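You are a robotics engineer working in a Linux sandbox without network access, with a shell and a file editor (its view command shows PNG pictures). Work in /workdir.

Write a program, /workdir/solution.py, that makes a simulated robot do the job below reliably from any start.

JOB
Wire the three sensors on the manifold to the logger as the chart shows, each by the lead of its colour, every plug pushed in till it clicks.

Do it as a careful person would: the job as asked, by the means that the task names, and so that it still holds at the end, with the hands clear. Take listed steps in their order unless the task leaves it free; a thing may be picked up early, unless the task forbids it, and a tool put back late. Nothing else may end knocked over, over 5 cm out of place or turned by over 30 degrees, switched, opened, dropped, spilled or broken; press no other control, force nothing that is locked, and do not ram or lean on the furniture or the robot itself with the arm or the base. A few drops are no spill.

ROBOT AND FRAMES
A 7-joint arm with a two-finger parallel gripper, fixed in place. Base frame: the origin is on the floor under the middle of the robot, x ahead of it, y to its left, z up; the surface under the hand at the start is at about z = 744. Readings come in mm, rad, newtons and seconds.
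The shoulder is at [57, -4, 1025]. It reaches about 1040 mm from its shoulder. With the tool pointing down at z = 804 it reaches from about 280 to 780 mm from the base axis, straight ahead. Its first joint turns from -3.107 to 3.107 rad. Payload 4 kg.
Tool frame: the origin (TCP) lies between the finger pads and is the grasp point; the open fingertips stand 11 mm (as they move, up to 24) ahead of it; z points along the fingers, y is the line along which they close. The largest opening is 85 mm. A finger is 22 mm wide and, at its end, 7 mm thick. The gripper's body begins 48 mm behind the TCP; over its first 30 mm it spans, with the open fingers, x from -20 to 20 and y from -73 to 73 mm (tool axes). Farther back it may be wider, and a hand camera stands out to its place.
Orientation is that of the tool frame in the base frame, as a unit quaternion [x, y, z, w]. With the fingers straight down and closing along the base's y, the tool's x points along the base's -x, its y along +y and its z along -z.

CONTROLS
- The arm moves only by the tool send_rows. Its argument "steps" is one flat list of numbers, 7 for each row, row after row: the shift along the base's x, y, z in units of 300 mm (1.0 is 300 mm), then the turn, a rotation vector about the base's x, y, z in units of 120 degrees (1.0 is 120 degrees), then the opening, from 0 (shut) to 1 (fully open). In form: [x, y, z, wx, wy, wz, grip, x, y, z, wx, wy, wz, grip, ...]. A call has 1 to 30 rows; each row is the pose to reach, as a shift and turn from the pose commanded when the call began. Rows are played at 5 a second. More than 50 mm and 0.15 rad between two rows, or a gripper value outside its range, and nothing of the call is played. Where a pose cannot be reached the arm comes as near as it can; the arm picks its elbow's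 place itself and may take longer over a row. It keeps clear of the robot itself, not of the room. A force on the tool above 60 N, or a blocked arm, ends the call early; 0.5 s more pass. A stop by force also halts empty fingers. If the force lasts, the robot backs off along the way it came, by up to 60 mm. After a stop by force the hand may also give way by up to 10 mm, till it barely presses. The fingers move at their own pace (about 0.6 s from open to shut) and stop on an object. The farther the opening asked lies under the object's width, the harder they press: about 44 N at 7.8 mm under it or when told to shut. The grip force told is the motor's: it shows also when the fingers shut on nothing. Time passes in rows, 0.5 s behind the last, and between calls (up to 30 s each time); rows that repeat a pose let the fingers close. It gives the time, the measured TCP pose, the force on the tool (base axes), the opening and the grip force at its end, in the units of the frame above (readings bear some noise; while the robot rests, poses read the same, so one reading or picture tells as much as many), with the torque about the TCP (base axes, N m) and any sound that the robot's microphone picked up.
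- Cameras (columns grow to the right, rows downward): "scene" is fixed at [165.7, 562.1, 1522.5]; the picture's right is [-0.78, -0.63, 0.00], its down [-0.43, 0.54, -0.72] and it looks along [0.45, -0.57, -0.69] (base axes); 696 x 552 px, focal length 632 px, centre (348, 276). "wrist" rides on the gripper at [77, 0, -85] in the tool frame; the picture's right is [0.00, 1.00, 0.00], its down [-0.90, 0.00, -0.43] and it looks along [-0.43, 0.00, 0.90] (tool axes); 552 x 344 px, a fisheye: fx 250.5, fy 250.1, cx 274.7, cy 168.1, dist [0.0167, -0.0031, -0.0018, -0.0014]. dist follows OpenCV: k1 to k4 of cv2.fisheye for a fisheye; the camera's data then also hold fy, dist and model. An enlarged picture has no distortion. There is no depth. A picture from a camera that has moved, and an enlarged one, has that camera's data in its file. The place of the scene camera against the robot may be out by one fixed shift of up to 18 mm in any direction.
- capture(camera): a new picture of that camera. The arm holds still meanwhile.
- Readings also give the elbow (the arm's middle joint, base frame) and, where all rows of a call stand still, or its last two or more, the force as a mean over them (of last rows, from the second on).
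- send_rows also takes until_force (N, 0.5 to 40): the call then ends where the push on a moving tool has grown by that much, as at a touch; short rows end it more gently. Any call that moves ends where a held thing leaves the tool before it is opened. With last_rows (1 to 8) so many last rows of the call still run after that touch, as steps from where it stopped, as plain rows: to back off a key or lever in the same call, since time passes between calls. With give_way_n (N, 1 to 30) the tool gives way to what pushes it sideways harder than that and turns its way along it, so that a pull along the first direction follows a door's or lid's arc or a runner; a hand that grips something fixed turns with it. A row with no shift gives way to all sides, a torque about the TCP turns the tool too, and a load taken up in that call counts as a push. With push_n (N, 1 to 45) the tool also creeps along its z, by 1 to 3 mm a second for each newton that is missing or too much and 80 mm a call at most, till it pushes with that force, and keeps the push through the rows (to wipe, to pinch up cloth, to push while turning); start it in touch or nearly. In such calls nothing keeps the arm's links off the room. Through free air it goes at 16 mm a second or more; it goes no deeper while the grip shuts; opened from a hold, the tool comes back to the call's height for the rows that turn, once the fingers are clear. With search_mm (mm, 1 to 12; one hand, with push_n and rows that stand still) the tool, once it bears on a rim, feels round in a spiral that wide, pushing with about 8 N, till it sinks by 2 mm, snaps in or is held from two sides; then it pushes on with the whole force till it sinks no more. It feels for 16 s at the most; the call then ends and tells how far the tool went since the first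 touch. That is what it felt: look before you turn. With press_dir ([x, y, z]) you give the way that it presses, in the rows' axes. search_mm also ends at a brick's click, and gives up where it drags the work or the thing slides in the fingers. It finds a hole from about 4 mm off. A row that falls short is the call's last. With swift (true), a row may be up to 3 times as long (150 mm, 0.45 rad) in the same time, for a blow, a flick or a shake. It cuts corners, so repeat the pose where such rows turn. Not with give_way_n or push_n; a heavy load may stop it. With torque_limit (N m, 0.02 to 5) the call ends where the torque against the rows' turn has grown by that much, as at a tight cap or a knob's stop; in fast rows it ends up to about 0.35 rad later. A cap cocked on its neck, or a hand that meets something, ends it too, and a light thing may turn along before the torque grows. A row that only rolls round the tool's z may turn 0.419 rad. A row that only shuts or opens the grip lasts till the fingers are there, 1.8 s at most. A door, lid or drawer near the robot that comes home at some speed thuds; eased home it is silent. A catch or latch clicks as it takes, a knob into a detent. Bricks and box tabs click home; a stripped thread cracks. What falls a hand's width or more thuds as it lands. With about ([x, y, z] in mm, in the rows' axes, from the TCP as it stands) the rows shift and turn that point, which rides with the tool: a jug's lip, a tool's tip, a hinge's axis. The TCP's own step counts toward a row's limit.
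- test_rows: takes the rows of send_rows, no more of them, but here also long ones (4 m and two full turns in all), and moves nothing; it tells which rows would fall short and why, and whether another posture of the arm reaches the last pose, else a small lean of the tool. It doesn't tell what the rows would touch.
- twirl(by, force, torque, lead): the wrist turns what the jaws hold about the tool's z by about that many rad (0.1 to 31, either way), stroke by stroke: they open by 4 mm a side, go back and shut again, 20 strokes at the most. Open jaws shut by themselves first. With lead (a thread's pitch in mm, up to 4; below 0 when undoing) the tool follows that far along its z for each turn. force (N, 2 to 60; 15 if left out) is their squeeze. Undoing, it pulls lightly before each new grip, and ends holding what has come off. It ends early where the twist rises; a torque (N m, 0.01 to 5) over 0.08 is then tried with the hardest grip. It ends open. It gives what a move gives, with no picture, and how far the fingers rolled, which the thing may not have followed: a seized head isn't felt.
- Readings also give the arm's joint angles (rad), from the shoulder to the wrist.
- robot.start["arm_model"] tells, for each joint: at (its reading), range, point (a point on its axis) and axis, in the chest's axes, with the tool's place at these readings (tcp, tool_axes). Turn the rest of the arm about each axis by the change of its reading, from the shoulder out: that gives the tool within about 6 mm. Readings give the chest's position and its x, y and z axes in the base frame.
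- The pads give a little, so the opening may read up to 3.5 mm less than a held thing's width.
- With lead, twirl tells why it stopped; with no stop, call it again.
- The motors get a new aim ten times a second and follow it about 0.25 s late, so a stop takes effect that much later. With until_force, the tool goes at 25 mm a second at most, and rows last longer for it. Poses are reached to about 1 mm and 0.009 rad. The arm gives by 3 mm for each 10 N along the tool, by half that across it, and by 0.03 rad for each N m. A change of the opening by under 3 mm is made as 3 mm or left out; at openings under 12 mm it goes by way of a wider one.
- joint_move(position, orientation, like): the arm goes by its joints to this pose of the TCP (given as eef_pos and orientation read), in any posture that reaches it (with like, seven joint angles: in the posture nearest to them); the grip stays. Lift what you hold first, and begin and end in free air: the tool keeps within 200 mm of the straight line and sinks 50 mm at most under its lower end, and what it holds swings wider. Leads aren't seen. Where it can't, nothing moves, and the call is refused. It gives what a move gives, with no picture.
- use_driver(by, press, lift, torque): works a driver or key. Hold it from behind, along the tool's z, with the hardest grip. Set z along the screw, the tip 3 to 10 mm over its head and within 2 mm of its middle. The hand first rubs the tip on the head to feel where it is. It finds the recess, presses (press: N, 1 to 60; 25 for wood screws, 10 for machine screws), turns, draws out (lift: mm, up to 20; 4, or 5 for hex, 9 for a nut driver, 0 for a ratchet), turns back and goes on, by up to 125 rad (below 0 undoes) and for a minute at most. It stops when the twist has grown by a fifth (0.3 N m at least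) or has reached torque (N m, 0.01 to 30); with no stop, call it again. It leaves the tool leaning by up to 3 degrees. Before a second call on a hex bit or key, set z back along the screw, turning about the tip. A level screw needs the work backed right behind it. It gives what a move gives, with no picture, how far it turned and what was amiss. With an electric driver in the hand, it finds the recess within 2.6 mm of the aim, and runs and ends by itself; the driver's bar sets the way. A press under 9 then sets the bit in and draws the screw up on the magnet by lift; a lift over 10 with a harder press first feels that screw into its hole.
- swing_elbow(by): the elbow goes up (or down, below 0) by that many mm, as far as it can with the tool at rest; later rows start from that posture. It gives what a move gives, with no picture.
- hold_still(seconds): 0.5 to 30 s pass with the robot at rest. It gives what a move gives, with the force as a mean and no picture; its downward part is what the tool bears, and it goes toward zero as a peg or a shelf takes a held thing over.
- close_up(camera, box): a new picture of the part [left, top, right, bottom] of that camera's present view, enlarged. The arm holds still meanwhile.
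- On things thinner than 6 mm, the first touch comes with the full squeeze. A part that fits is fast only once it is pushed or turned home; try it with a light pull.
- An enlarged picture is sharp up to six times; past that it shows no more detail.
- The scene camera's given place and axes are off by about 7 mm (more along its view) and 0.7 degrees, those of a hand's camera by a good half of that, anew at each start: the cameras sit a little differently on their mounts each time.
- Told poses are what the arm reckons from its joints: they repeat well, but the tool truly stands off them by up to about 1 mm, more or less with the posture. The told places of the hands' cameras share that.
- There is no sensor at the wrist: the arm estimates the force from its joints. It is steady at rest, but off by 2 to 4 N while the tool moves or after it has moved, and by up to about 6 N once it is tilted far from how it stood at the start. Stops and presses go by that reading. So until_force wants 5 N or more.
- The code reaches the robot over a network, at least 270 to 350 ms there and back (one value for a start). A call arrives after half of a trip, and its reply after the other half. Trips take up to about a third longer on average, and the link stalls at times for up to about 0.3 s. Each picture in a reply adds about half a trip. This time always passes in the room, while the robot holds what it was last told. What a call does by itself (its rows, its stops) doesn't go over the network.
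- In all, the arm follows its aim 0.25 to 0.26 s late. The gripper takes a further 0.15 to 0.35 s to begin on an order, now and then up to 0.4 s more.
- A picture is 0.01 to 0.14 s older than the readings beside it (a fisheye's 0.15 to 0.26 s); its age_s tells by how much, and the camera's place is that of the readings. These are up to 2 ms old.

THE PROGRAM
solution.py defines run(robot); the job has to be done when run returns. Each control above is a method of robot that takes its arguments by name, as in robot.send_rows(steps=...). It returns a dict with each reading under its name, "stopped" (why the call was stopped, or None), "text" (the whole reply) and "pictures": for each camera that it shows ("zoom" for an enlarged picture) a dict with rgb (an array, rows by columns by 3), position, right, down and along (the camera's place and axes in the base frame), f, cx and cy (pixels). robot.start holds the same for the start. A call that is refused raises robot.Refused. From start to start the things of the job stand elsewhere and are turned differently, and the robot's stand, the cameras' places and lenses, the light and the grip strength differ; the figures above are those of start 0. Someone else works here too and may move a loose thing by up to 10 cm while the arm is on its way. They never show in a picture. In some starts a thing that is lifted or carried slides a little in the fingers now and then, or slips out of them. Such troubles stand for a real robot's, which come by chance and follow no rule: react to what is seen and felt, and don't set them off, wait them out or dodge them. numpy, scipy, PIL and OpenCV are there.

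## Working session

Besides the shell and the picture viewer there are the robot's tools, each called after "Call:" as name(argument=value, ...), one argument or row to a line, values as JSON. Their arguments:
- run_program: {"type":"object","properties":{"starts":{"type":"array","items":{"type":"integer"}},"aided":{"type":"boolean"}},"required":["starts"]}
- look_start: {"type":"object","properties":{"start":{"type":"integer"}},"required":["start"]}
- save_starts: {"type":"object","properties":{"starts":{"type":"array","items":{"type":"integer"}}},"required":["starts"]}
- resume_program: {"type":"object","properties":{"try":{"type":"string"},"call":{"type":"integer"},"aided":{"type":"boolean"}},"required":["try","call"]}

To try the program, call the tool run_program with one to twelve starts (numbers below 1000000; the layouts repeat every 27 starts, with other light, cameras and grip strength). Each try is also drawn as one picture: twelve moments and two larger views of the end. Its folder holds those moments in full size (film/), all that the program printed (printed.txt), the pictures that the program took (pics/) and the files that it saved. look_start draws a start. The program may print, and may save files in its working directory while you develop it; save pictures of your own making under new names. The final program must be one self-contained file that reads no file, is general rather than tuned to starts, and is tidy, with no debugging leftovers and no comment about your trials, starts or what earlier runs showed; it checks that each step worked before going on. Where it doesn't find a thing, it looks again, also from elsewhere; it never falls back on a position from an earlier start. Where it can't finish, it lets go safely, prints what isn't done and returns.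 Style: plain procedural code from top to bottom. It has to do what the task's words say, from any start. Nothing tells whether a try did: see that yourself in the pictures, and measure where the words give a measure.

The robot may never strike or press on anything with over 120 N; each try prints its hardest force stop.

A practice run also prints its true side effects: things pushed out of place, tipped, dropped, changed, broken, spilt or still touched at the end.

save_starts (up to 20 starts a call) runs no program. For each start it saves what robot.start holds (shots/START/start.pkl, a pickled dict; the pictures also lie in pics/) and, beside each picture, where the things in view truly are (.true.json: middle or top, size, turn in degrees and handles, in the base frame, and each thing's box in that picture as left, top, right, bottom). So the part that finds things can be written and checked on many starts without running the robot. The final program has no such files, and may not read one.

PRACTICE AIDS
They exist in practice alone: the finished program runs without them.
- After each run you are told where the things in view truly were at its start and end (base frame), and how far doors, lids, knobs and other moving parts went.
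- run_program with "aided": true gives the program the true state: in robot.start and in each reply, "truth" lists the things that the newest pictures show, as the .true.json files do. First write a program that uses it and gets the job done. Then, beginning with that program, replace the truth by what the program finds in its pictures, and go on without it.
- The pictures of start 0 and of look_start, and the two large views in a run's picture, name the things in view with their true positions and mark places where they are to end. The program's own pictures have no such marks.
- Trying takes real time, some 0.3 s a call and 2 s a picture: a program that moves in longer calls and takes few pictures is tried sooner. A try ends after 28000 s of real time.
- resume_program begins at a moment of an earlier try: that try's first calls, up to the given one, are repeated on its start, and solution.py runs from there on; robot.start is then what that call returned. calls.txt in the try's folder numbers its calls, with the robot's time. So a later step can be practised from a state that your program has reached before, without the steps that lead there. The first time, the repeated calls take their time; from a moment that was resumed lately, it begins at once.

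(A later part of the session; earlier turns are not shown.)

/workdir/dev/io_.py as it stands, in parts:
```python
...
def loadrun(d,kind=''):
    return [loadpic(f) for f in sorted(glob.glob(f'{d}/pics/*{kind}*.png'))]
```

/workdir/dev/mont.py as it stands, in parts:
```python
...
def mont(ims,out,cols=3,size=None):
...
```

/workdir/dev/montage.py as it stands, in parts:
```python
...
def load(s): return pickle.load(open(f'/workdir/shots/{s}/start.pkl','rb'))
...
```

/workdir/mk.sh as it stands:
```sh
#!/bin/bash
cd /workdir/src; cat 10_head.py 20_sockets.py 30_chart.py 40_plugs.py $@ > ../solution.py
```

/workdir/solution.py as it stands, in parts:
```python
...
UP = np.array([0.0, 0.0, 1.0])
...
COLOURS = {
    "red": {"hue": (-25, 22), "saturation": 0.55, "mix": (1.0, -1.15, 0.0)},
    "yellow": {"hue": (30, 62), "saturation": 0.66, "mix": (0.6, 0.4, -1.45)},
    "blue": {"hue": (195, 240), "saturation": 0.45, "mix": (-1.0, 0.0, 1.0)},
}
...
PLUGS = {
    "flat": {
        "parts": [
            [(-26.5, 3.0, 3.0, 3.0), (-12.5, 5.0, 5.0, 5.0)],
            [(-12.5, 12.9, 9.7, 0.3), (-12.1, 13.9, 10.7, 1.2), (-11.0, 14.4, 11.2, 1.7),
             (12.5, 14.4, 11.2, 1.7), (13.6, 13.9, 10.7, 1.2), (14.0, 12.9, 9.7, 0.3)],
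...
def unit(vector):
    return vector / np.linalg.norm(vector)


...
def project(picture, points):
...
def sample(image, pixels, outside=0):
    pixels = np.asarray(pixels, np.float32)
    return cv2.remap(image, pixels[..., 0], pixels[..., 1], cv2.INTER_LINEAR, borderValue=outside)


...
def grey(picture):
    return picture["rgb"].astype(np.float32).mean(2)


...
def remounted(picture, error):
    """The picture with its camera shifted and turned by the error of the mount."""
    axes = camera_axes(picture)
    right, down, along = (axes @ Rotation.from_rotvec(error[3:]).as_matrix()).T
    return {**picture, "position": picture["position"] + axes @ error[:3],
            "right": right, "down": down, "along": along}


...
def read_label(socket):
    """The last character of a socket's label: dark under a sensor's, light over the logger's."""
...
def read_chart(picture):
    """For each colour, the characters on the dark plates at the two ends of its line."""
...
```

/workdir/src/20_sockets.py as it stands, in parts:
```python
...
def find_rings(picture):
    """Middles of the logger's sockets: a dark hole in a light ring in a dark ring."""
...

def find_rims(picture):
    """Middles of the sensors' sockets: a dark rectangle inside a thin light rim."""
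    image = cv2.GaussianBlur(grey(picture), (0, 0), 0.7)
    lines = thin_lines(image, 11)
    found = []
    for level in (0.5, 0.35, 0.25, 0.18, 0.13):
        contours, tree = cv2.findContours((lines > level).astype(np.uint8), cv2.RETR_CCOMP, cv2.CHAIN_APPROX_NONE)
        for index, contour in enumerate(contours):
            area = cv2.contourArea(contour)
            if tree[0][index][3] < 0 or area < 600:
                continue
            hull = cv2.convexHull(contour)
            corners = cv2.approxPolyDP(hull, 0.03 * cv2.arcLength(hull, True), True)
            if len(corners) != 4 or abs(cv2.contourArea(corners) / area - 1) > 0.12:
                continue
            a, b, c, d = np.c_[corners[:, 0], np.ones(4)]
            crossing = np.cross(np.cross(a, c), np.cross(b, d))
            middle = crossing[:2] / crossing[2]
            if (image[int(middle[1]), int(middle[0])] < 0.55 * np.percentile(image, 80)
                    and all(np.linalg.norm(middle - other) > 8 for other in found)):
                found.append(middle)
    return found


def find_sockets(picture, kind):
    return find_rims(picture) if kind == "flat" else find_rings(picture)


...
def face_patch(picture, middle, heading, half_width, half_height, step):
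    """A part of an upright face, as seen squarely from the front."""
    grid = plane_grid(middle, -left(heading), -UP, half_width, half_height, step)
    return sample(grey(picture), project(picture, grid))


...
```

View /workdir/dev/v.png

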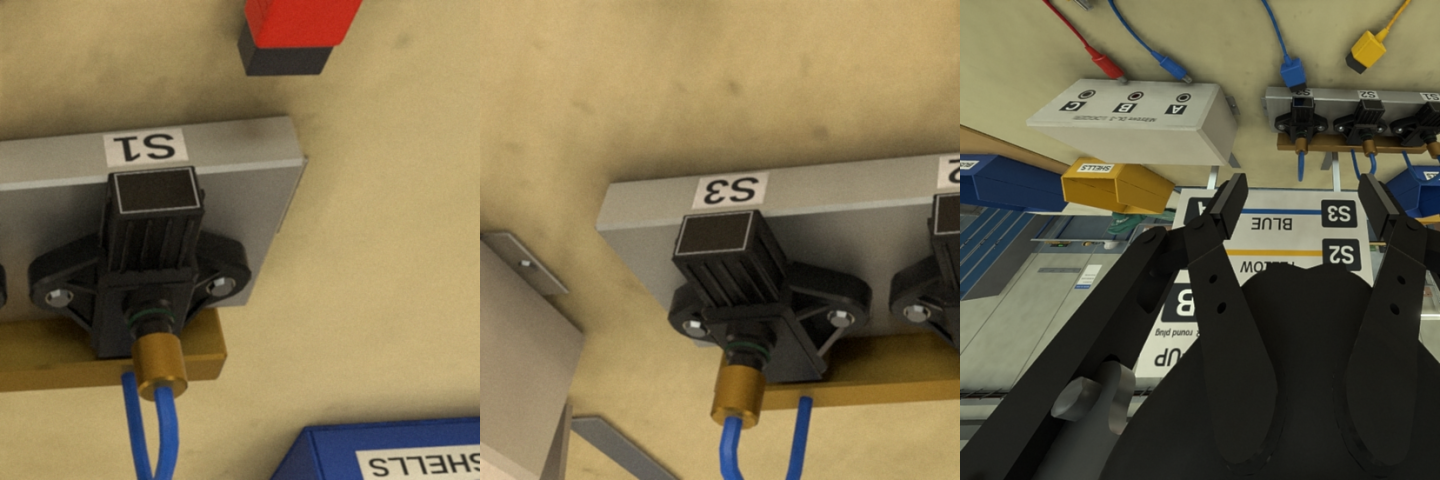

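```bash
cd /workdir; python3 - <<'E'
s=open('src/20_sockets.py').read()
a=s.index('def find_rims'); b=s.index('def find_sockets')
s=s[:a]+'''def rim_round(image, corners):
    """The corners of the thin light line round a dark quadrilateral, if it has such a line."""
    middle = corners.mean(0)
    sides, clear = [], 0
    for start, end in zip(corners, np.roll(corners, -1, 0)):
        way = unit(end - start)
        normal = np.array([way[1], -way[0]]) * np.sign((start - middle) @ [way[1], -way[0]])
        offsets = np.arange(-5, 5 + 0.05 * np.sqrt(cv2.contourArea(corners)), 0.25)
        points = []
        for shares in (np.linspace(0.12, 0.45, 12), np.linspace(0.55, 0.88, 12)):
            line = start + shares[:, None] * (end - start)
            profile = sample(image, line[:, None] + offsets[None, :, None] * normal).mean(0)
            light = profile > 1.25 * profile[:4].mean() + 3
            peaks = np.flatnonzero(light[1:-1] & (profile[1:-1] >= profile[:-2]) & (profile[1:-1] > profile[2:]))
            if len(peaks):
                peak = peaks[0] + 1
                clear += profile[peak:].min() < 0.85 * profile[peak]
            else:
                peak = np.argmax(light) + 4
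            points.append([*(line.mean(0) + offsets[min(peak, len(offsets) - 1)] * normal), 1])
        sides.append(np.cross(*points))
    return np.cross(np.roll(sides, 1, 0), sides) if clear >= 6 else None


def find_rims(picture):
    """Middles of the sensors' sockets: a dark rectangle inside a thin light rim."""
    image = cv2.GaussianBlur(grey(picture), (0, 0), 0.7)
    found = []
    for level in np.geomspace(0.12, 0.7, 16) * np.percentile(image, 85):
        contours, tree = cv2.findContours((image < level).astype(np.uint8), cv2.RETR_CCOMP, cv2.CHAIN_APPROX_SIMPLE)
        for index, contour in enumerate(contours):
            area = cv2.contourArea(contour)
            if tree[0][index][3] >= 0 or not 900 < area < 60000:
                continue
            hull = cv2.convexHull(contour)
            corners = cv2.approxPolyDP(hull, 0.03 * cv2.arcLength(hull, True), True)
            if len(corners) != 4 or abs(cv2.contourArea(corners) / area - 1) > 0.08:
                continue
            rim = rim_round(image, corners[:, 0].astype(np.float32))
            if rim is not None:
                crossing = np.cross(np.cross(rim[0], rim[2]), np.cross(rim[1], rim[3]))
                found.append(crossing[:2] / crossing[2])
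    middles = []
    for middle in found:
        if all(np.linalg.norm(middle - other) > 10 for other in middles):
            middles.append(np.median([m for m in found if np.linalg.norm(m - middle) <= 10], 0))
    return middles


'''+s[b:]
open('src/20_sockets.py','w').write(s)
E
./mk.sh 90_look.py; cd dev; cat > t6.py <<'E'
import sys,pickle,time; sys.path.insert(0,'/workdir')
from solution import *; from io_ import *; from mont import mont
Z=loadrun('/workdir/runs/009_start0','zoom'); t=time.time(); print([(p['file'][:3],len(find_rims(p))) for p in Z],time.time()-t)
ims=[]
for r in (3,14,25):
    Y=loadrun(f'/workdir/runs/009_start{r}','zoom'); cal=pickle.load(open(f'/workdir/runs/009_start{r}/cal.pkl','rb'))
    print(r,[(p['file'][:3],len(find_rims(p)),len(find_rings(p))) for p in Y])
    Y=[remounted(p,cal['mount']) for p in Y]
    for s in cal['sockets']:
        s['views']=[p for p in Y if p['f']>1050 and np.linalg.norm(project(p,s['at'])-276)<110]
        v=s['views'][0]
        ims.append((face_patch(v,s['at']-UP*24,s['heading'],16,11,0.2) if s['kind']=='flat' else face_patch(v,s['at']+UP*23,s['heading'],15,13,0.2)).astype(np.uint8))
        s['l']=read_label(s)
    c=read_chart(Y[-1])
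    for kind in PLUGS: print(kind,[[None if s['l'] is None else round(float(c[col][kind]@s['l']),2) for s in cal['sockets'] if s['kind']==kind] for col in COLOURS])
mont(ims,'v.png',6)
E
python3 t6.py; sed -n '40,53p' ../runs/009_start3/calls.txt | tr '\n' ';'
```

```text
[('004', 0), ('005', 0), ('006', 0), ('009', 0), ('011', 1), ('012', 1), ('013', 1), ('016', 1), ('017', 1), ('018', 1), ('020', 2), ('021', 1), ('022', 0), ('025', 2), ('026', 1), ('027', 1), ('030', 0), ('031', 0), ('032', 1), ('034', 0), ('035', 0), ('036', 1), ('039', 0), ('040', 2), ('041', 0), ('044', 0), ('045', 0), ('046', 0), ('050', 0), ('051', 0), ('052', 0)] 0.6213710308074951
3 [('004', 0, 1), ('005', 0, 0), ('006', 0, 0), ('009', 0, 2), ('010', 0, 1), ('011', 0, 1), ('013', 1, 0), ('014', 2, 0), ('016', 1, 0), ('018', 0, 1), ('019', 0, 1), ('020', 0, 1), ('023', 0, 1), ('024', 0, 1), ('025', 0, 1), ('028', 0, 1), ('029', 0, 1), ('030', 0, 1), ('033', 0, 0), ('034', 1, 0), ('035', 3, 0), ('037', 1, 0), ('038', 1, 0), ('039', 2, 0), ('042', 1, 0), ('043', 1, 0), ('044', 2, 0), ('046', 1, 0), ('047', 1, 0), ('048', 2, 0), ('051', 0, 0), ('053', 0, 0), ('055', 0, 0), ('058', 0, 0), ('060', 0, 0), ('062', 0, 0)]
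40 52.3 s close_up;41 52.8 s close_up;42 54.2 s send_rows;43 54.6 s close_up;44 55.8 s send_rows;45 56.1 s close_up;46 57.3 s send_rows;47 57.7 s close_up;48 60.7 s send_rows;49 61.0 s close_up;50 62.9 s send_rows;51 63.2 s close_up;52 64.8 s send_rows;53 65.1 s close_up;Traceback (most recent call last):
  File "/workdir/dev/t6.py", line 11, in <module>
    v=s['views'][0]
      ~~~~~~~~~~^^^
IndexError: list index out of range
```

View /workdir/dev/v.png

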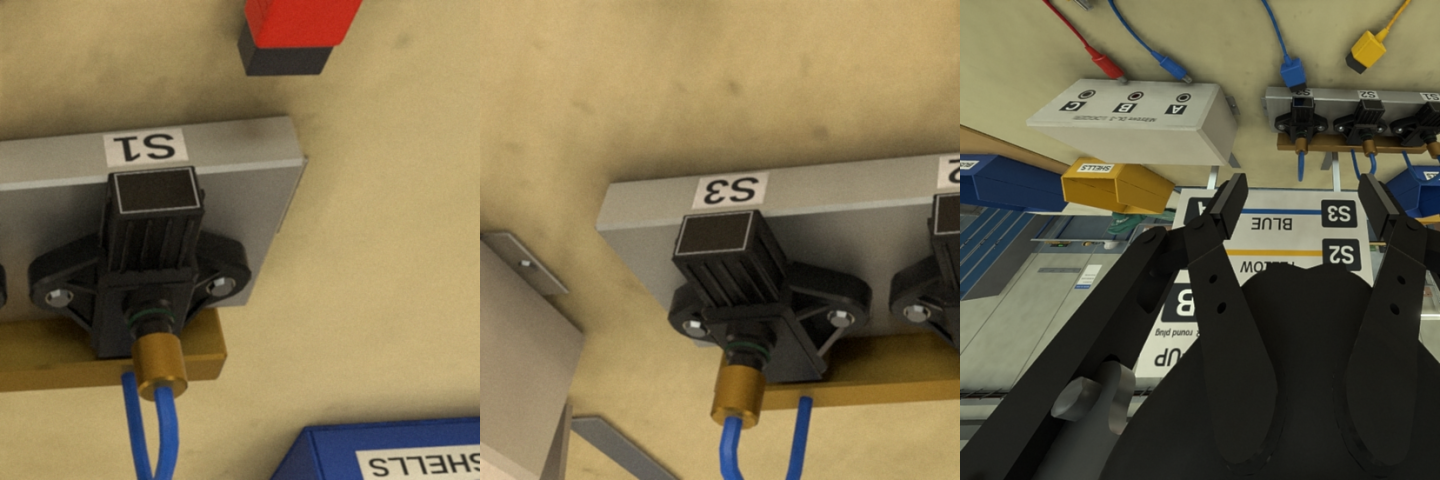

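```bash
cd /workdir/dev; cat > t6.py <<'E'
import sys,pickle,time; sys.path.insert(0,'/workdir')
from solution import *; from io_ import *; from mont import mont
ims=[]; dets=[]
for r in (3,14,25):
    Y=loadrun(f'/workdir/runs/009_start{r}','zoom'); cal=pickle.load(open(f'/workdir/runs/009_start{r}/cal.pkl','rb'))
    Y=[remounted(p,cal['mount']) for p in Y]
    for p in Y:
        if r==3 and p['file'][:3] in ('033','035','039'):
            im=p['rgb'][...,::-1].copy()
            for m in find_rims(p): cv2.circle(im,tuple(m.astype(int)),5,(0,0,255),-1)
            dets.append(cv2.resize(im,(320,320)))
    for s in cal['sockets']:
        s['views']=[p for p in Y[6:] if p['f']>960 and np.linalg.norm(project(p,s['at'])-276)<200]
        v=s['views'][0]
        ims.append((face_patch(v,s['at']-UP*24,s['heading'],16,11,0.2) if s['kind']=='flat' else face_patch(v,s['at']+UP*23,s['heading'],15,13,0.2)).astype(np.uint8))
        s['l']=read_label(s)
    c=read_chart(Y[-1])
    for kind in PLUGS: print(kind,[[None if s['l'] is None else round(float(c[col][kind]@s['l']),2) for s in cal['sockets'] if s['kind']==kind] for col in COLOURS])
mont(ims,'v.png',6); a=cv2.imread('v.png'); cv2.imwrite('v.png',np.vstack([a[:,:960],np.hstack(dets)]))
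E
python3 t6.py
```

```text
Traceback (most recent call last):
  File "/workdir/dev/t6.py", line 14, in <module>
    v=s['views'][0]
      ~~~~~~~~~~^^^
IndexError: list index out of range
```

View /workdir/dev/v.png

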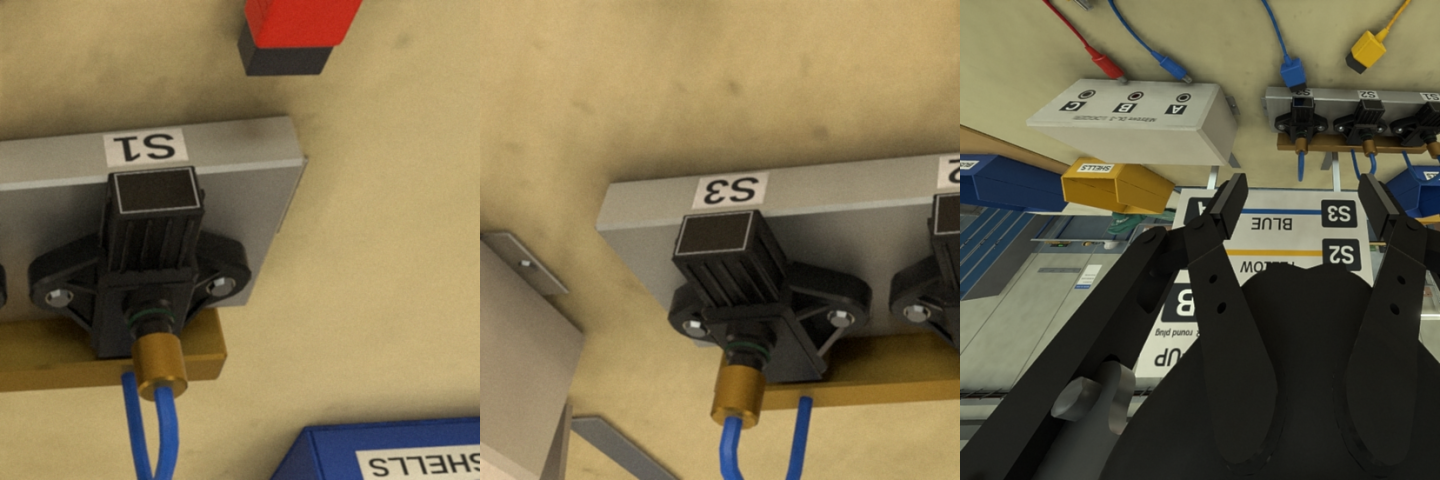

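```bash
cd /workdir/dev; rm v.png; python3 - <<'E'
import sys,pickle; sys.path.insert(0,'/workdir')
from solution import *; from io_ import *
Y=loadrun('/workdir/runs/009_start3','zoom'); cal=pickle.load(open('/workdir/runs/009_start3/cal.pkl','rb'))
for p in Y[9:24]: print(p['file'][:3],round(p['f']),p['position'],p['along'].round(2),[project(p,s['at']).round().tolist() for s in cal['sockets'] if np.abs(project(p,s['at'])-276).max()<300])
E
```

```text
018 1278 [351.7 259.5 922.1] [ 0.57  0.71 -0.41] [[226.0, 272.0]]
019 1373 [351.5 259.6 922.1] [ 0.57  0.71 -0.41] [[245.0, 262.0]]
020 1289 [351.6 259.6 922.2] [ 0.57  0.71 -0.41] [[270.0, 273.0]]
023 1359 [436.1 263.4 964.6] [ 0.17  0.76 -0.63] [[235.0, 262.0]]
024 1362 [436.1 263.4 964.7] [ 0.17  0.76 -0.63] [[249.0, 260.0]]
025 1132 [436.1 263.4 964.8] [ 0.17  0.76 -0.63] [[278.0, 282.0]]
028 1137 [333.6 343.8 964.8] [ 0.7   0.34 -0.62] [[219.0, 298.0]]
029 1369 [333.5 343.8 964.8] [ 0.7   0.34 -0.62] [[251.0, 279.0]]
030 1362 [333.6 343.8 964.8] [ 0.7   0.34 -0.62] [[275.0, 279.0]]
033 278 [212.2 402.7 945.4] [ 0.67  0.52 -0.53] [[448.0, 439.0], [235.0, 482.0], [68.0, 515.0]]
034 557 [212.2 402.7 945.5] [ 0.67  0.52 -0.53] [[171.0, 319.0]]
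035 1080 [212.2 402.7 945.5] [ 0.67  0.52 -0.53] [[196.0, 301.0]]
037 703 [184.1 430.4 953.9] [ 0.48  0.67 -0.57] [[191.0, 294.0]]
038 1102 [184.2 430.4 954. ] [ 0.48  0.67 -0.57] [[207.0, 289.0]]
039 1338 [184.2 430.4 954. ] [ 0.48  0.67 -0.57] [[230.0, 276.0]]
```

```bash
cd /workdir/src; cat > 99_log.py <<'E'


_run = run
def run(robot):
    log = open("log.txt", "w")
    class Logged:
        Refused = robot.Refused
        start = robot.start
        def __getattr__(self, name):
            def call(**kw):
                o = getattr(robot, name)(**kw)
                if "eef_pos" in o:
                    extra = [l for l in o["text"].split("\n") if not l.startswith(("time_s", "eef_pos", "orient", "force:", "moment", "opening", "finger_force", "joint", "elbow", "chest", "mean f"))]
                    print(name, o["time_s"], {k: v for k, v in kw.items() if k in ("until_force", "push_n", "search_mm")}, o["eef_pos"], "F", o["force"], "op", o["opening"], "q", np.round(o["joint angles"], 1).tolist(), extra, file=log, flush=True)
                return o
            return call
    _run(Logged())
E
/workdir/mk.sh 90_look.py 99_log.py
```

```text
(no output)
```

Call:
run_program(
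  starts=[3],
)

```text
start 3: the program ran to its end; ended at 62 s after 49 calls; force stops 0; side effects: none; picture: runs/010_start3/film.png
truly, at the start (base frame, mm): red calibration lead middle [180.0, 413.0, 742.0]; red sensor plug middle [-26.0, 666.0, 750.0], turned -3.0 degrees; red logger plug middle [486.0, 363.0, 747.0], turned -35.0 degrees; yellow calibration lead middle [208.0, 372.0, 743.0]; yellow sensor plug middle [171.0, 561.0, 750.0], turned -67.0 degrees; yellow logger plug middle [401.0, 313.0, 748.0], turned -20.0 degrees; blue calibration lead middle [315.0, 397.0, 742.0]; blue sensor plug middle [272.0, 529.0, 750.0], turned -16.0 degrees; blue logger plug middle [412.0, 421.0, 747.0], turned -6.0 degrees
truly, at the end (base frame, mm): red calibration lead middle [180.0, 413.0, 742.0]; red sensor plug middle [-26.0, 666.0, 750.0], turned -3.0 degrees; red logger plug middle [486.0, 363.0, 747.0], turned -35.0 degrees; yellow calibration lead middle [208.0, 372.0, 743.0]; yellow sensor plug middle [171.0, 561.0, 750.0], turned -67.0 degrees; yellow logger plug middle [401.0, 313.0, 748.0], turned -20.0 degrees; blue calibration lead middle [315.0, 397.0, 742.0]; blue sensor plug middle [272.0, 529.0, 750.0], turned -16.0 degrees; blue logger plug middle [412.0, 421.0, 747.0], turned -6.0 degrees
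middle [229. 449. 744.] True
cpu 0.44037936
('yellow', 'flat') [169.5 563.  755.1] -66 1.014 1.0
('blue', 'round') [406.9 423.  752.8] -6 0.992 1.0
('blue', 'flat') [268.5 531.4 755.1] -16 1.023 0.99
('red', 'flat') [-25.9 668.3 755.1] -4 1.019 0.98
('red', 'round') [479.4 366.3 752.8] -35 0.996 0.99
('yellow', 'round') [395.3 316.6 752.8] -19 0.989 1.0
round [-61. -10.] -1.0
flat [-55. -14.] -1.0
sockets measured: 20 sights, worst miss 0.24 mm, camera off by [-3.2 -2.2 -1.7] mm
round [418.  450.7 779.6] 52.0 3
round [473.8 407.5 779.2] 52.0 3
round [529.4 363.8 779. ] 52.0 3
flat [106.6 690.1 784.5] 52.6 3
flat [190.2 627.7 781.5] 52.6 4
flat [275.3 561.3 781.2] 52.6 4
{('red', 'flat'): 3, ('yellow', 'flat'): 4, ('blue', 'flat'): 5, ('red', 'round'): 1, ('yellow', 'round'): 2, ('blue', 'round'): 0}
```

```bash
cd /workdir; cut -c1-420 $(ls -d runs/* | tail -1)/log.txt
```

```text
joint_move 11.8 {} [245.5, 480.7, 1100.2] F [-1.2, -0.5, -1.1] op 85.1 q [-0.0, 0.2, -1.5, 2.0, -2.1, -0.5, -1.1] []
send_rows 14.3 {} [211.4, 413.8, 1120.6] F [-1.0, -0.1, 0.2] op 85.1 q [0.4, 0.5, -1.4, 1.3, -2.6, -1.6, -0.6] []
send_rows 18.5 {} [415.2, 352.5, 974.5] F [-2.7, -0.3, 0.0] op 85.1 q [-0.2, 0.5, -1.3, 2.1, -2.0, -0.5, -0.9] []
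send_rows 23.0 {} [125.1, 571.9, 974.5] F [-2.4, -0.7, -0.2] op 85.1 q [1.1, 0.6, -1.0, 1.7, -1.9, -1.0, -1.6] []
send_rows 27.7 {} [423.3, 348.8, 907.2] F [-2.1, -0.6, 0.0] op 85.1 q [-0.0, 0.6, -0.9, 2.2, -1.0, -0.3, -1.9] []
send_rows 31.8 {} [460.2, 365.4, 922.6] F [-1.1, -1.0, 0.1] op 85.1 q [0.7, 0.5, 0.2, 1.8, -0.6, 0.7, -1.9] []
send_rows 36.0 {} [430.5, 390.2, 923.1] F [-2.1, -1.5, -1.0] op 85.1 q [1.6, 0.6, 0.9, 1.9, -0.6, 0.5, -3.0] []
send_rows 43.6 {} [300.9, 470.2, 915.8] F [-2.0, -0.5, -0.4] op 85.1 q [1.9, 1.7, 2.4, 2.0, -1.8, 1.9, -2.6] ["out of reach, approached as far as the arm can: row 5 (row 5: the arm would meet the robot's body; short by 38.0 mm and 0.052 rad)"]
send_rows 46.6 {} [246.2, 521.1, 919.0] F [-1.4, 0.2, 1.0] op 85.1 q [1.9, 1.7, 2.4, 1.9, -1.9, 2.1, -2.5] ["out of reach, approached as far as the arm can: row 3 (row 3: the arm would meet the robot's body; short by 11.0 mm and 0.052 rad)"]
send_rows 49.1 {} [246.2, 521.8, 919.0] F [-1.4, -0.3, 0.9] op 85.1 q [1.9, 1.7, 2.4, 1.9, -1.9, 2.0, -2.5] ["out of reach, approached as far as the arm can: row 1 (row 1: the arm would meet the robot's body; short by 26.0 mm and 0.105 rad)"]
send_rows 51.6 {} [244.5, 523.6, 918.9] F [-1.1, -0.1, 0.9] op 85.1 q [1.9, 1.7, 2.4, 1.9, -1.9, 2.0, -2.5] ["out of reach, approached as far as the arm can: row 1 (row 1: the arm would meet the robot's body; short by 36.0 mm and 0.07 rad)"]
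send_rows 54.5 {} [244.7, 516.1, 934.1] F [-1.9, -0.9, -0.2] op 85.1 q [1.9, 1.7, 2.4, 1.9, -1.9, 2.1, -2.4] ["out of reach, approached as far as the arm can: row 1 (row 1: the arm would meet the robot's body; short by 21.0 mm and 0.035 rad)"]
send_rows 56.0 {} [245.6, 513.8, 940.6] F [-1.9, -0.9, -0.1] op 85.1 q [1.9, 1.7, 2.4, 1.9, -1.8, 2.1, -2.4] ["out of reach, approached as far as the arm can: row 1 (row 1: the arm would meet the robot's body; short by 31.0 mm and 0.035 rad)"]
send_rows 57.5 {} [245.3, 514.0, 940.5] F [-1.9, -0.8, -0.2] op 85.1 q [1.9, 1.7, 2.4, 1.9, -1.8, 2.1, -2.4] ["out of reach, approached as far as the arm can: row 1 (row 1: the arm would meet the robot's body; short by 37.0 mm and 0.052 rad)"]
send_rows 60.9 {} [351.8, 315.9, 1219.7] F [-2.4, -1.0, -1.4] op 85.1 q [1.8, 0.9, 2.7, 2.0, -1.5, 2.0, -1.8] []
```

```bash
cd /workdir && cat mk.sh && cat src/10_head.py
```

```text
#!/bin/bash
cd /workdir/src; cat 10_head.py 20_sockets.py 30_chart.py 40_plugs.py $@ > ../solution.py
"""Wire the three sensors on the manifold to the logger as the chart shows.

The hand's camera finds the sockets, reads the chart and measures each plug. Every plug is
taken by its sides, lined up with its socket in one picture, and pushed in till it snaps.
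Lengths are in mm, angles in rad, forces in N.
"""
from itertools import combinations, permutations

import cv2
import numpy as np
from scipy.optimize import least_squares
from scipy.spatial.transform import Rotation

UP = np.array([0.0, 0.0, 1.0])
BENCH_GUESS = 744.0      # stated height of the bench, used only until it has been measured
SOCKET_HEIGHT = 41.0     # of the sockets' axes over the bench, roughly
FULL_OPENING = 85.0
FINGERTIP = 24.0         # how far the nearly shut fingertips stand ahead of the TCP

# Hue range (degrees) and least saturation of each lead, and the mix of R, G and B that is
# high on the lead and low on bench, fingers and fittings.
COLOURS = {
    "red": {"hue": (-25, 22), "saturation": 0.55, "mix": (1.0, -1.15, 0.0)},
    "yellow": {"hue": (30, 62), "saturation": 0.66, "mix": (0.6, 0.4, -1.45)},
    "blue": {"hue": (195, 240), "saturation": 0.45, "mix": (-1.0, 0.0, 1.0)},
}

# Shapes of the plugs at size 1, with x from the cord to the tip. A part is the convex hull of
# its sections, each (x, half width, half height, corner radius).
PLUGS = {
    "flat": {
        "parts": [
            [(-26.5, 3.0, 3.0, 3.0), (-12.5, 5.0, 5.0, 5.0)],
            [(-12.5, 12.9, 9.7, 0.3), (-12.1, 13.9, 10.7, 1.2), (-11.0, 14.4, 11.2, 1.7),
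             (12.5, 14.4, 11.2, 1.7), (13.6, 13.9, 10.7, 1.2), (14.0, 12.9, 9.7, 0.3)],
        ],
        "width": 30.0, "height": 22.4, "shoulder": 14.0, "tip": 26.5,
        "hold": -1.0, "leans": (0.35, 0.5, 0.2),
    },
    "round": {
        "parts": [
            [(-25.5, 3.0, 3.0, 3.0), (-12.5, 5.0, 5.0, 5.0)],
            [(-12.5, 7.4, 7.4, 7.4), (-11.5, 8.2, 8.2, 8.2), (4.0, 8.2, 8.2, 8.2)],
            [(2.5, 8.2, 8.2, 8.2), (4.5, 8.9, 8.9, 8.9), (15.0, 8.9, 8.9, 8.9), (16.0, 8.0, 8.0, 8.0)],
        ],
        "width": 18.0, "height": 18.0, "shoulder": 16.0, "tip": 26.0,
        "hold": -1.0, "leans": (0.2, 0.3, 0.1),
    },
}


# ---------------------------------------------------------------- geometry

def unit(vector):
    return vector / np.linalg.norm(vector)


def ahead(heading):
    return np.array([np.cos(heading), np.sin(heading), 0.0])


def left(heading):
    return np.array([-np.sin(heading), np.cos(heading), 0.0])


def heading_of(vector):
    return np.arctan2(vector[1], vector[0])


def tool_rotation(heading, lean):
    """Fingers down and leaning forward along the heading, with the camera behind them."""
    return Rotation.from_euler("ZY", [heading, np.pi - lean])


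def project(picture, points):
    offset = np.asarray(points, float) - picture["position"]
    x, y, z = offset @ picture["right"], offset @ picture["down"], offset @ picture["along"]
    if "dist" in picture:
        radius = np.maximum(np.hypot(x, y), 1e-9)
        angle = np.arctan2(radius, z)
        scale = angle * np.polyval([*picture["dist"][::-1], 1.0], angle ** 2) / radius
    else:
        scale = 1.0 / np.maximum(z, 1e-3)
    return np.stack([picture["cx"] + picture["f"] * x * scale,
                     picture["cy"] + picture.get("fy", picture["f"]) * y * scale], -1)


def camera_axes(picture):
    return np.array([picture["right"], picture["down"], picture["along"]]).T


def camera_rays(picture, pixels):
    """Rays through pixels of an undistorted picture, in the camera's own axes."""
    flat = (np.asarray(pixels, float) - [picture["cx"], picture["cy"]]) / picture["f"]
    return np.concatenate([flat, np.ones_like(flat[..., :1])], -1)


def onto_plane(picture, pixels, point, normal=UP):
    rays = camera_rays(picture, pixels) @ camera_axes(picture).T
    return picture["position"] + rays * ((point - picture["position"]) @ normal / (rays @ normal))[..., None]


def pixels_per_mm(picture, point):
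    return picture["f"] / ((point - picture["position"]) @ picture["along"])


def sample(image, pixels, outside=0):
    pixels = np.asarray(pixels, np.float32)
    return cv2.remap(image, pixels[..., 0], pixels[..., 1], cv2.INTER_LINEAR, borderValue=outside)


def plane_grid(middle, across, down, half_width, half_height, step):
    columns = np.arange(-half_width, half_width + step / 2, step)
    rows = np.arange(-half_height, half_height + step / 2, step)
    return middle + columns[None, :, None] * across + rows[:, None, None] * down


def grey(picture):
    return picture["rgb"].astype(np.float32).mean(2)


def colour_masks(picture):
    smooth = cv2.GaussianBlur(picture["rgb"].astype(np.float32) / 255, (0, 0), 0.8)
    hue, saturation, value = cv2.split(cv2.cvtColor(smooth, cv2.COLOR_RGB2HSV))
    hue = (hue + 60) % 360 - 60
    return {name: ((hue > c["hue"][0]) & (hue < c["hue"][1]) & (saturation > c["saturation"])
                   & (value > 0.16)).astype(np.uint8) for name, c in COLOURS.items()}


# ---------------------------------------------------------------- arm and camera

def new_arm(robot):
    """What is known of the arm: its last readings, and the hand's camera in the tool frame."""
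    arm = {"robot": robot, "grip": 1.0, "mount_error": np.zeros(6)}
    note(arm, robot.start)
    wrist = robot.start["pictures"]["wrist"]
    arm["lens"] = wrist
    arm["camera_at"] = arm["rot"].inv().apply(wrist["position"] - arm["pos"])
    arm["camera_axes"] = arm["rot"].inv().as_matrix() @ camera_axes(wrist)
    return arm


def note(arm, reply):
    arm["pos"] = np.array(reply["eef_pos"], float)
    arm["rot"] = Rotation.from_quat(reply["orientation"])
    arm["opening"] = reply["opening"]
    return reply


def move(arm, pos, rot=None, step=40.0, **options):
    """Go straight to a pose, in rows of at most the given length."""
    rot = arm["rot"] if rot is None else rot
    while True:
        shift = pos - arm["pos"]
        turn = (rot * arm["rot"].inv()).as_rotvec()
        count = int(max(1, np.ceil(np.linalg.norm(shift) / step), np.ceil(np.linalg.norm(turn) / 0.12)))
        parts = [min(1.0, row / count) for row in range(1, min(count, 29) + 2)]
        rows = [[*(shift * part / 300), *(turn * part / np.radians(120)), arm["grip"]] for part in parts]
        before = arm["pos"]
        reply = note(arm, arm["robot"].send_rows(steps=np.ravel(rows).tolist(), **options))
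        if parts[-1] == 1.0 or reply["stopped"] or np.linalg.norm(arm["pos"] - before) < step:
            return reply


def set_opening(arm, opening):
    arm["grip"] = float(np.clip(opening / FULL_OPENING, 0, 1))
    return note(arm, arm["robot"].send_rows(steps=[0.0] * 6 + [arm["grip"]]))


def press(arm, direction, force, rows=6, **options):
    steps = ([0.0] * 6 + [arm["grip"]]) * rows
    return note(arm, arm["robot"].send_rows(steps=steps, push_n=force, press_dir=direction.tolist(), **options))


def free_the_wrist(arm, heading):
    """Take the posture in which the hand can turn far to both sides of the way it reaches."""
    for reach, height in ((540, 1100), (590, 1120), (500, 1150)):
        try:
            note(arm, arm["robot"].joint_move(
                position=(ahead(heading) * reach + UP * height).tolist(),
                orientation=tool_rotation(heading, 0.85).as_quat().tolist(),
                like=[heading - 1.2, 0.3, -1.5, 1.9, -2.0, -0.4, -1.0]))
            return True
        except arm["robot"].Refused:
            continue
    return False


def aim_camera(arm, target, heading, lean, distance, tilt=0.25):
    """Look at a target along a line that is tilted forward from the fingers, clear of them."""
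    rot = tool_rotation(heading, lean)
    sight = np.array([-np.sin(tilt), 0.0, np.cos(tilt)])
    return move(arm, target - rot.apply(arm["camera_at"] + distance * sight), rot)


def remounted(picture, error):
    """The picture with its camera shifted and turned by the error of the mount."""
    axes = camera_axes(picture)
    right, down, along = (axes @ Rotation.from_rotvec(error[3:]).as_matrix()).T
    return {**picture, "position": picture["position"] + axes @ error[:3],
            "right": right, "down": down, "along": along}


def zoom(arm, target, half_size):
    """An enlarged picture from the hand's camera, of so many mm to each side of a target."""
    right, down, along = (arm["rot"].as_matrix() @ arm["camera_axes"]).T
    view = remounted({**arm["lens"], "position": arm["pos"] + arm["rot"].apply(arm["camera_at"]),
                      "right": right, "down": down, "along": along}, arm["mount_error"])
    height, width = view["rgb"].shape[:2]
    half = view["f"] * np.arctan(half_size / np.linalg.norm(target - view["position"]))
    half = np.clip(half, 46, height / 2 - 1)
    u, v = np.clip(project(view, target), half, [width - 1 - half, height - 1 - half])
    box = [float(edge) for edge in (u - half, v - half, u + half, v + half)]
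    return remounted(arm["robot"].close_up(camera="wrist", box=box)["pictures"]["zoom"], arm["mount_error"])
```

```bash
cd /workdir && cat src/20_sockets.py
```

```text
# ---------------------------------------------------------------- sockets

def find_rings(picture):
    """Middles of the logger's sockets: a dark hole in a light ring in a dark ring."""
    image = cv2.GaussianBlur(grey(picture), (0, 0), 0.7)
    paper = cv2.morphologyEx(image, cv2.MORPH_CLOSE, np.ones((61, 61), np.uint8))
    found = []
    for level in (0.62, 0.5, 0.72, 0.4):
        contours, tree = cv2.findContours((image < level * paper).astype(np.uint8),
                                          cv2.RETR_TREE, cv2.CHAIN_APPROX_NONE)
        for index, outer in enumerate(contours):
            ring = tree[0][index][2]
            hole = tree[0][ring][2] if ring >= 0 else -1
            if hole < 0 or len(outer) < 40 or min(len(contours[ring]), len(contours[hole])) < 12:
                continue
            middle, (short, long), _ = cv2.fitEllipse(outer)
            area = cv2.contourArea(outer)
            inner = np.array([cv2.fitEllipse(contours[k])[0] for k in (ring, hole)])
            if (abs(area / (np.pi * short * long / 4) - 1) < 0.04 and short > 0.35 * long
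                    and 0.12 < cv2.contourArea(contours[hole]) / area < 0.42
                    and np.abs(inner - middle).max() < 0.07 * long
                    and all(np.linalg.norm(inner[0] - other) > 6 for other in found)):
                found.append(inner[0])
    return found


def thin_lines(image, width):
    """How much brighter than its surroundings each pixel of a thin line is."""
    ground = cv2.morphologyEx(image, cv2.MORPH_OPEN, np.ones((width, width), np.uint8))
    return np.log((image + 10) / (ground + 10))


def rim_round(image, corners):
    """The corners of the thin light line round a dark quadrilateral, if it has such a line."""
    middle = corners.mean(0)
    sides, clear = [], 0
    for start, end in zip(corners, np.roll(corners, -1, 0)):
        way = unit(end - start)
        normal = np.array([way[1], -way[0]]) * np.sign((start - middle) @ [way[1], -way[0]])
        offsets = np.arange(-5, 5 + 0.05 * np.sqrt(cv2.contourArea(corners)), 0.25)
        points = []
        for shares in (np.linspace(0.12, 0.45, 12), np.linspace(0.55, 0.88, 12)):
            line = start + shares[:, None] * (end - start)
            profile = sample(image, line[:, None] + offsets[None, :, None] * normal).mean(0)
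            light = profile > 1.25 * profile[:4].mean() + 3
            peaks = np.flatnonzero(light[1:-1] & (profile[1:-1] >= profile[:-2]) & (profile[1:-1] > profile[2:]))
            if len(peaks):
                peak = peaks[0] + 1
                clear += profile[peak:].min() < 0.85 * profile[peak]
            else:
                peak = np.argmax(light) + 4
            points.append([*(line.mean(0) + offsets[min(peak, len(offsets) - 1)] * normal), 1])
        sides.append(np.cross(*points))
    return np.cross(np.roll(sides, 1, 0), sides) if clear >= 6 else None


def find_rims(picture):
    """Middles of the sensors' sockets: a dark rectangle inside a thin light rim."""
    image = cv2.GaussianBlur(grey(picture), (0, 0), 0.7)
    found = []
    for level in np.geomspace(0.12, 0.7, 16) * np.percentile(image, 85):
        contours, tree = cv2.findContours((image < level).astype(np.uint8), cv2.RETR_CCOMP, cv2.CHAIN_APPROX_SIMPLE)
        for index, contour in enumerate(contours):
            area = cv2.contourArea(contour)
            if tree[0][index][3] >= 0 or not 900 < area < 60000:
                continue
            hull = cv2.convexHull(contour)
            corners = cv2.approxPolyDP(hull, 0.03 * cv2.arcLength(hull, True), True)
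            if len(corners) != 4 or abs(cv2.contourArea(corners) / area - 1) > 0.08:
                continue
            rim = rim_round(image, corners[:, 0].astype(np.float32))
            if rim is not None:
                crossing = np.cross(np.cross(rim[0], rim[2]), np.cross(rim[1], rim[3]))
                found.append(crossing[:2] / crossing[2])
    middles = []
    for middle in found:
        if all(np.linalg.norm(middle - other) > 10 for other in middles):
            middles.append(np.median([m for m in found if np.linalg.norm(m - middle) <= 10], 0))
    return middles


def find_sockets(picture, kind):
    return find_rims(picture) if kind == "flat" else find_rings(picture)


def row_of_three(points):
    """The three points that best form an evenly spaced row, from the robot's left to its right."""
    best, least = None, 9.0
    for trio in combinations(points, 3):
        for middle in range(3):
            first, last = (trio[k] for k in range(3) if k != middle)
            bend = np.linalg.norm((first + last) / 2 - trio[middle])
            if bend < least and 90 < np.linalg.norm(first - last) < 290:
                best, least = np.array([first, trio[middle], last]), bend
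    if best is not None and np.cross(best[2], best[0])[2] < 0:
        best = best[::-1]
    return best


def row_heading(row):
    """The way in which plugs go into a row of sockets."""
    return heading_of(row[0] - row[2]) - np.pi / 2


def search_row(arm, kind, place, heading):
    """Look for a row of sockets round a place, from one viewpoint after another."""
    for forward, aside, turn in ((0, 0, 0), (0, 0, 0.4), (0, 0, -0.4), (-90, 0, 0), (90, 0, 0),
                                 (0, 220, 0), (0, -220, 0), (0, 440, 0), (0, -440, 0)):
        target = place + ahead(heading) * forward + left(heading) * aside
        aim_camera(arm, target, heading + turn, 0.62, 330)
        points = []
        for offset in (0, 115, -115):
            picture = zoom(arm, target + left(heading + turn) * offset, 90)
            points += [onto_plane(picture, pixel, place) for pixel in find_sockets(picture, kind)]
            row = row_of_three(points)
            if row is not None:
                return row
    return None


def triangulate(rows, sights):
    """The sockets' places and the error of the camera's mount that best explain all sights."""
    kinds = list(rows)

    def misfit(x):
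        places = x[6:].reshape(-1, 3, 3)
        misses = []
        for kind, index, picture, pixel in sights:
            camera = remounted(picture, x[:6])
            ray = unit(camera_axes(camera) @ camera_rays(camera, pixel))
            misses.append(np.cross(places[kinds.index(kind), index] - camera["position"], ray))
        return np.r_[np.ravel(misses) / 0.3, x[:3] / 3.0, x[3:6] / 0.005, (x[6:] - guess[6:]) / 30.0]

    guess = np.r_[np.zeros(6), np.ravel(list(rows.values()))]
    fit = least_squares(misfit, guess, loss="soft_l1", x_scale="jac")
    misses = np.linalg.norm(fit.fun[:3 * len(sights)].reshape(-1, 3), axis=1) * 0.3
    return dict(zip(kinds, fit.x[6:].reshape(-1, 3, 3))), fit.x[:6], misses


def face_patch(picture, middle, heading, half_width, half_height, step):
    """A part of an upright face, as seen squarely from the front."""
    grid = plane_grid(middle, -left(heading), -UP, half_width, half_height, step)
    return sample(grey(picture), project(picture, grid))


def measure_sockets(arm, rough):
    """Sight each socket from several sides. This also calibrates the hand's camera."""
    rows, sights = dict(rough), []
    for kind in rough:
        seen = np.zeros(3, int)
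        views = ((0, 0.7), (0.45, 0.45), (-0.45, 0.45), (0, 0.3), (0.25, 0.8), (-0.25, 0.8))
        for number, (turn, lean) in enumerate(views):
            if number >= 3 and seen.min() >= 3:
                break
            aim_camera(arm, rows[kind][1], row_heading(rows[kind]) + turn, lean, 235)
            for index, place in enumerate(rows[kind]):
                picture = zoom(arm, place, 45)
                expected = project(picture, place)
                pixels = sorted(find_sockets(picture, kind), key=lambda p: np.linalg.norm(p - expected))
                if pixels and np.linalg.norm(pixels[0] - expected) < 22 * pixels_per_mm(picture, place):
                    sights.append((kind, index, picture, pixels[0]))
                    seen[index] += 1
        if seen.min() < 2:
            return None
    rows, arm["mount_error"], misses = triangulate(rows, sights)
    print(f"sockets measured: {len(sights)} sights, worst miss {misses.max():.2f} mm, "
          f"camera off by {arm['mount_error'][:3].round(1)} mm")

    sockets = []
    for kind, row in rows.items():
        for index, place in enumerate(row):
            views = [remounted(s[2], arm["mount_error"]) for s, miss in zip(sights, misses)
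                     if s[:2] == (kind, index) and miss < 1.5]
            if len(views) < 2:
                return None
            sockets.append({"kind": kind, "at": place, "heading": row_heading(row), "views": views})
    return sockets
```

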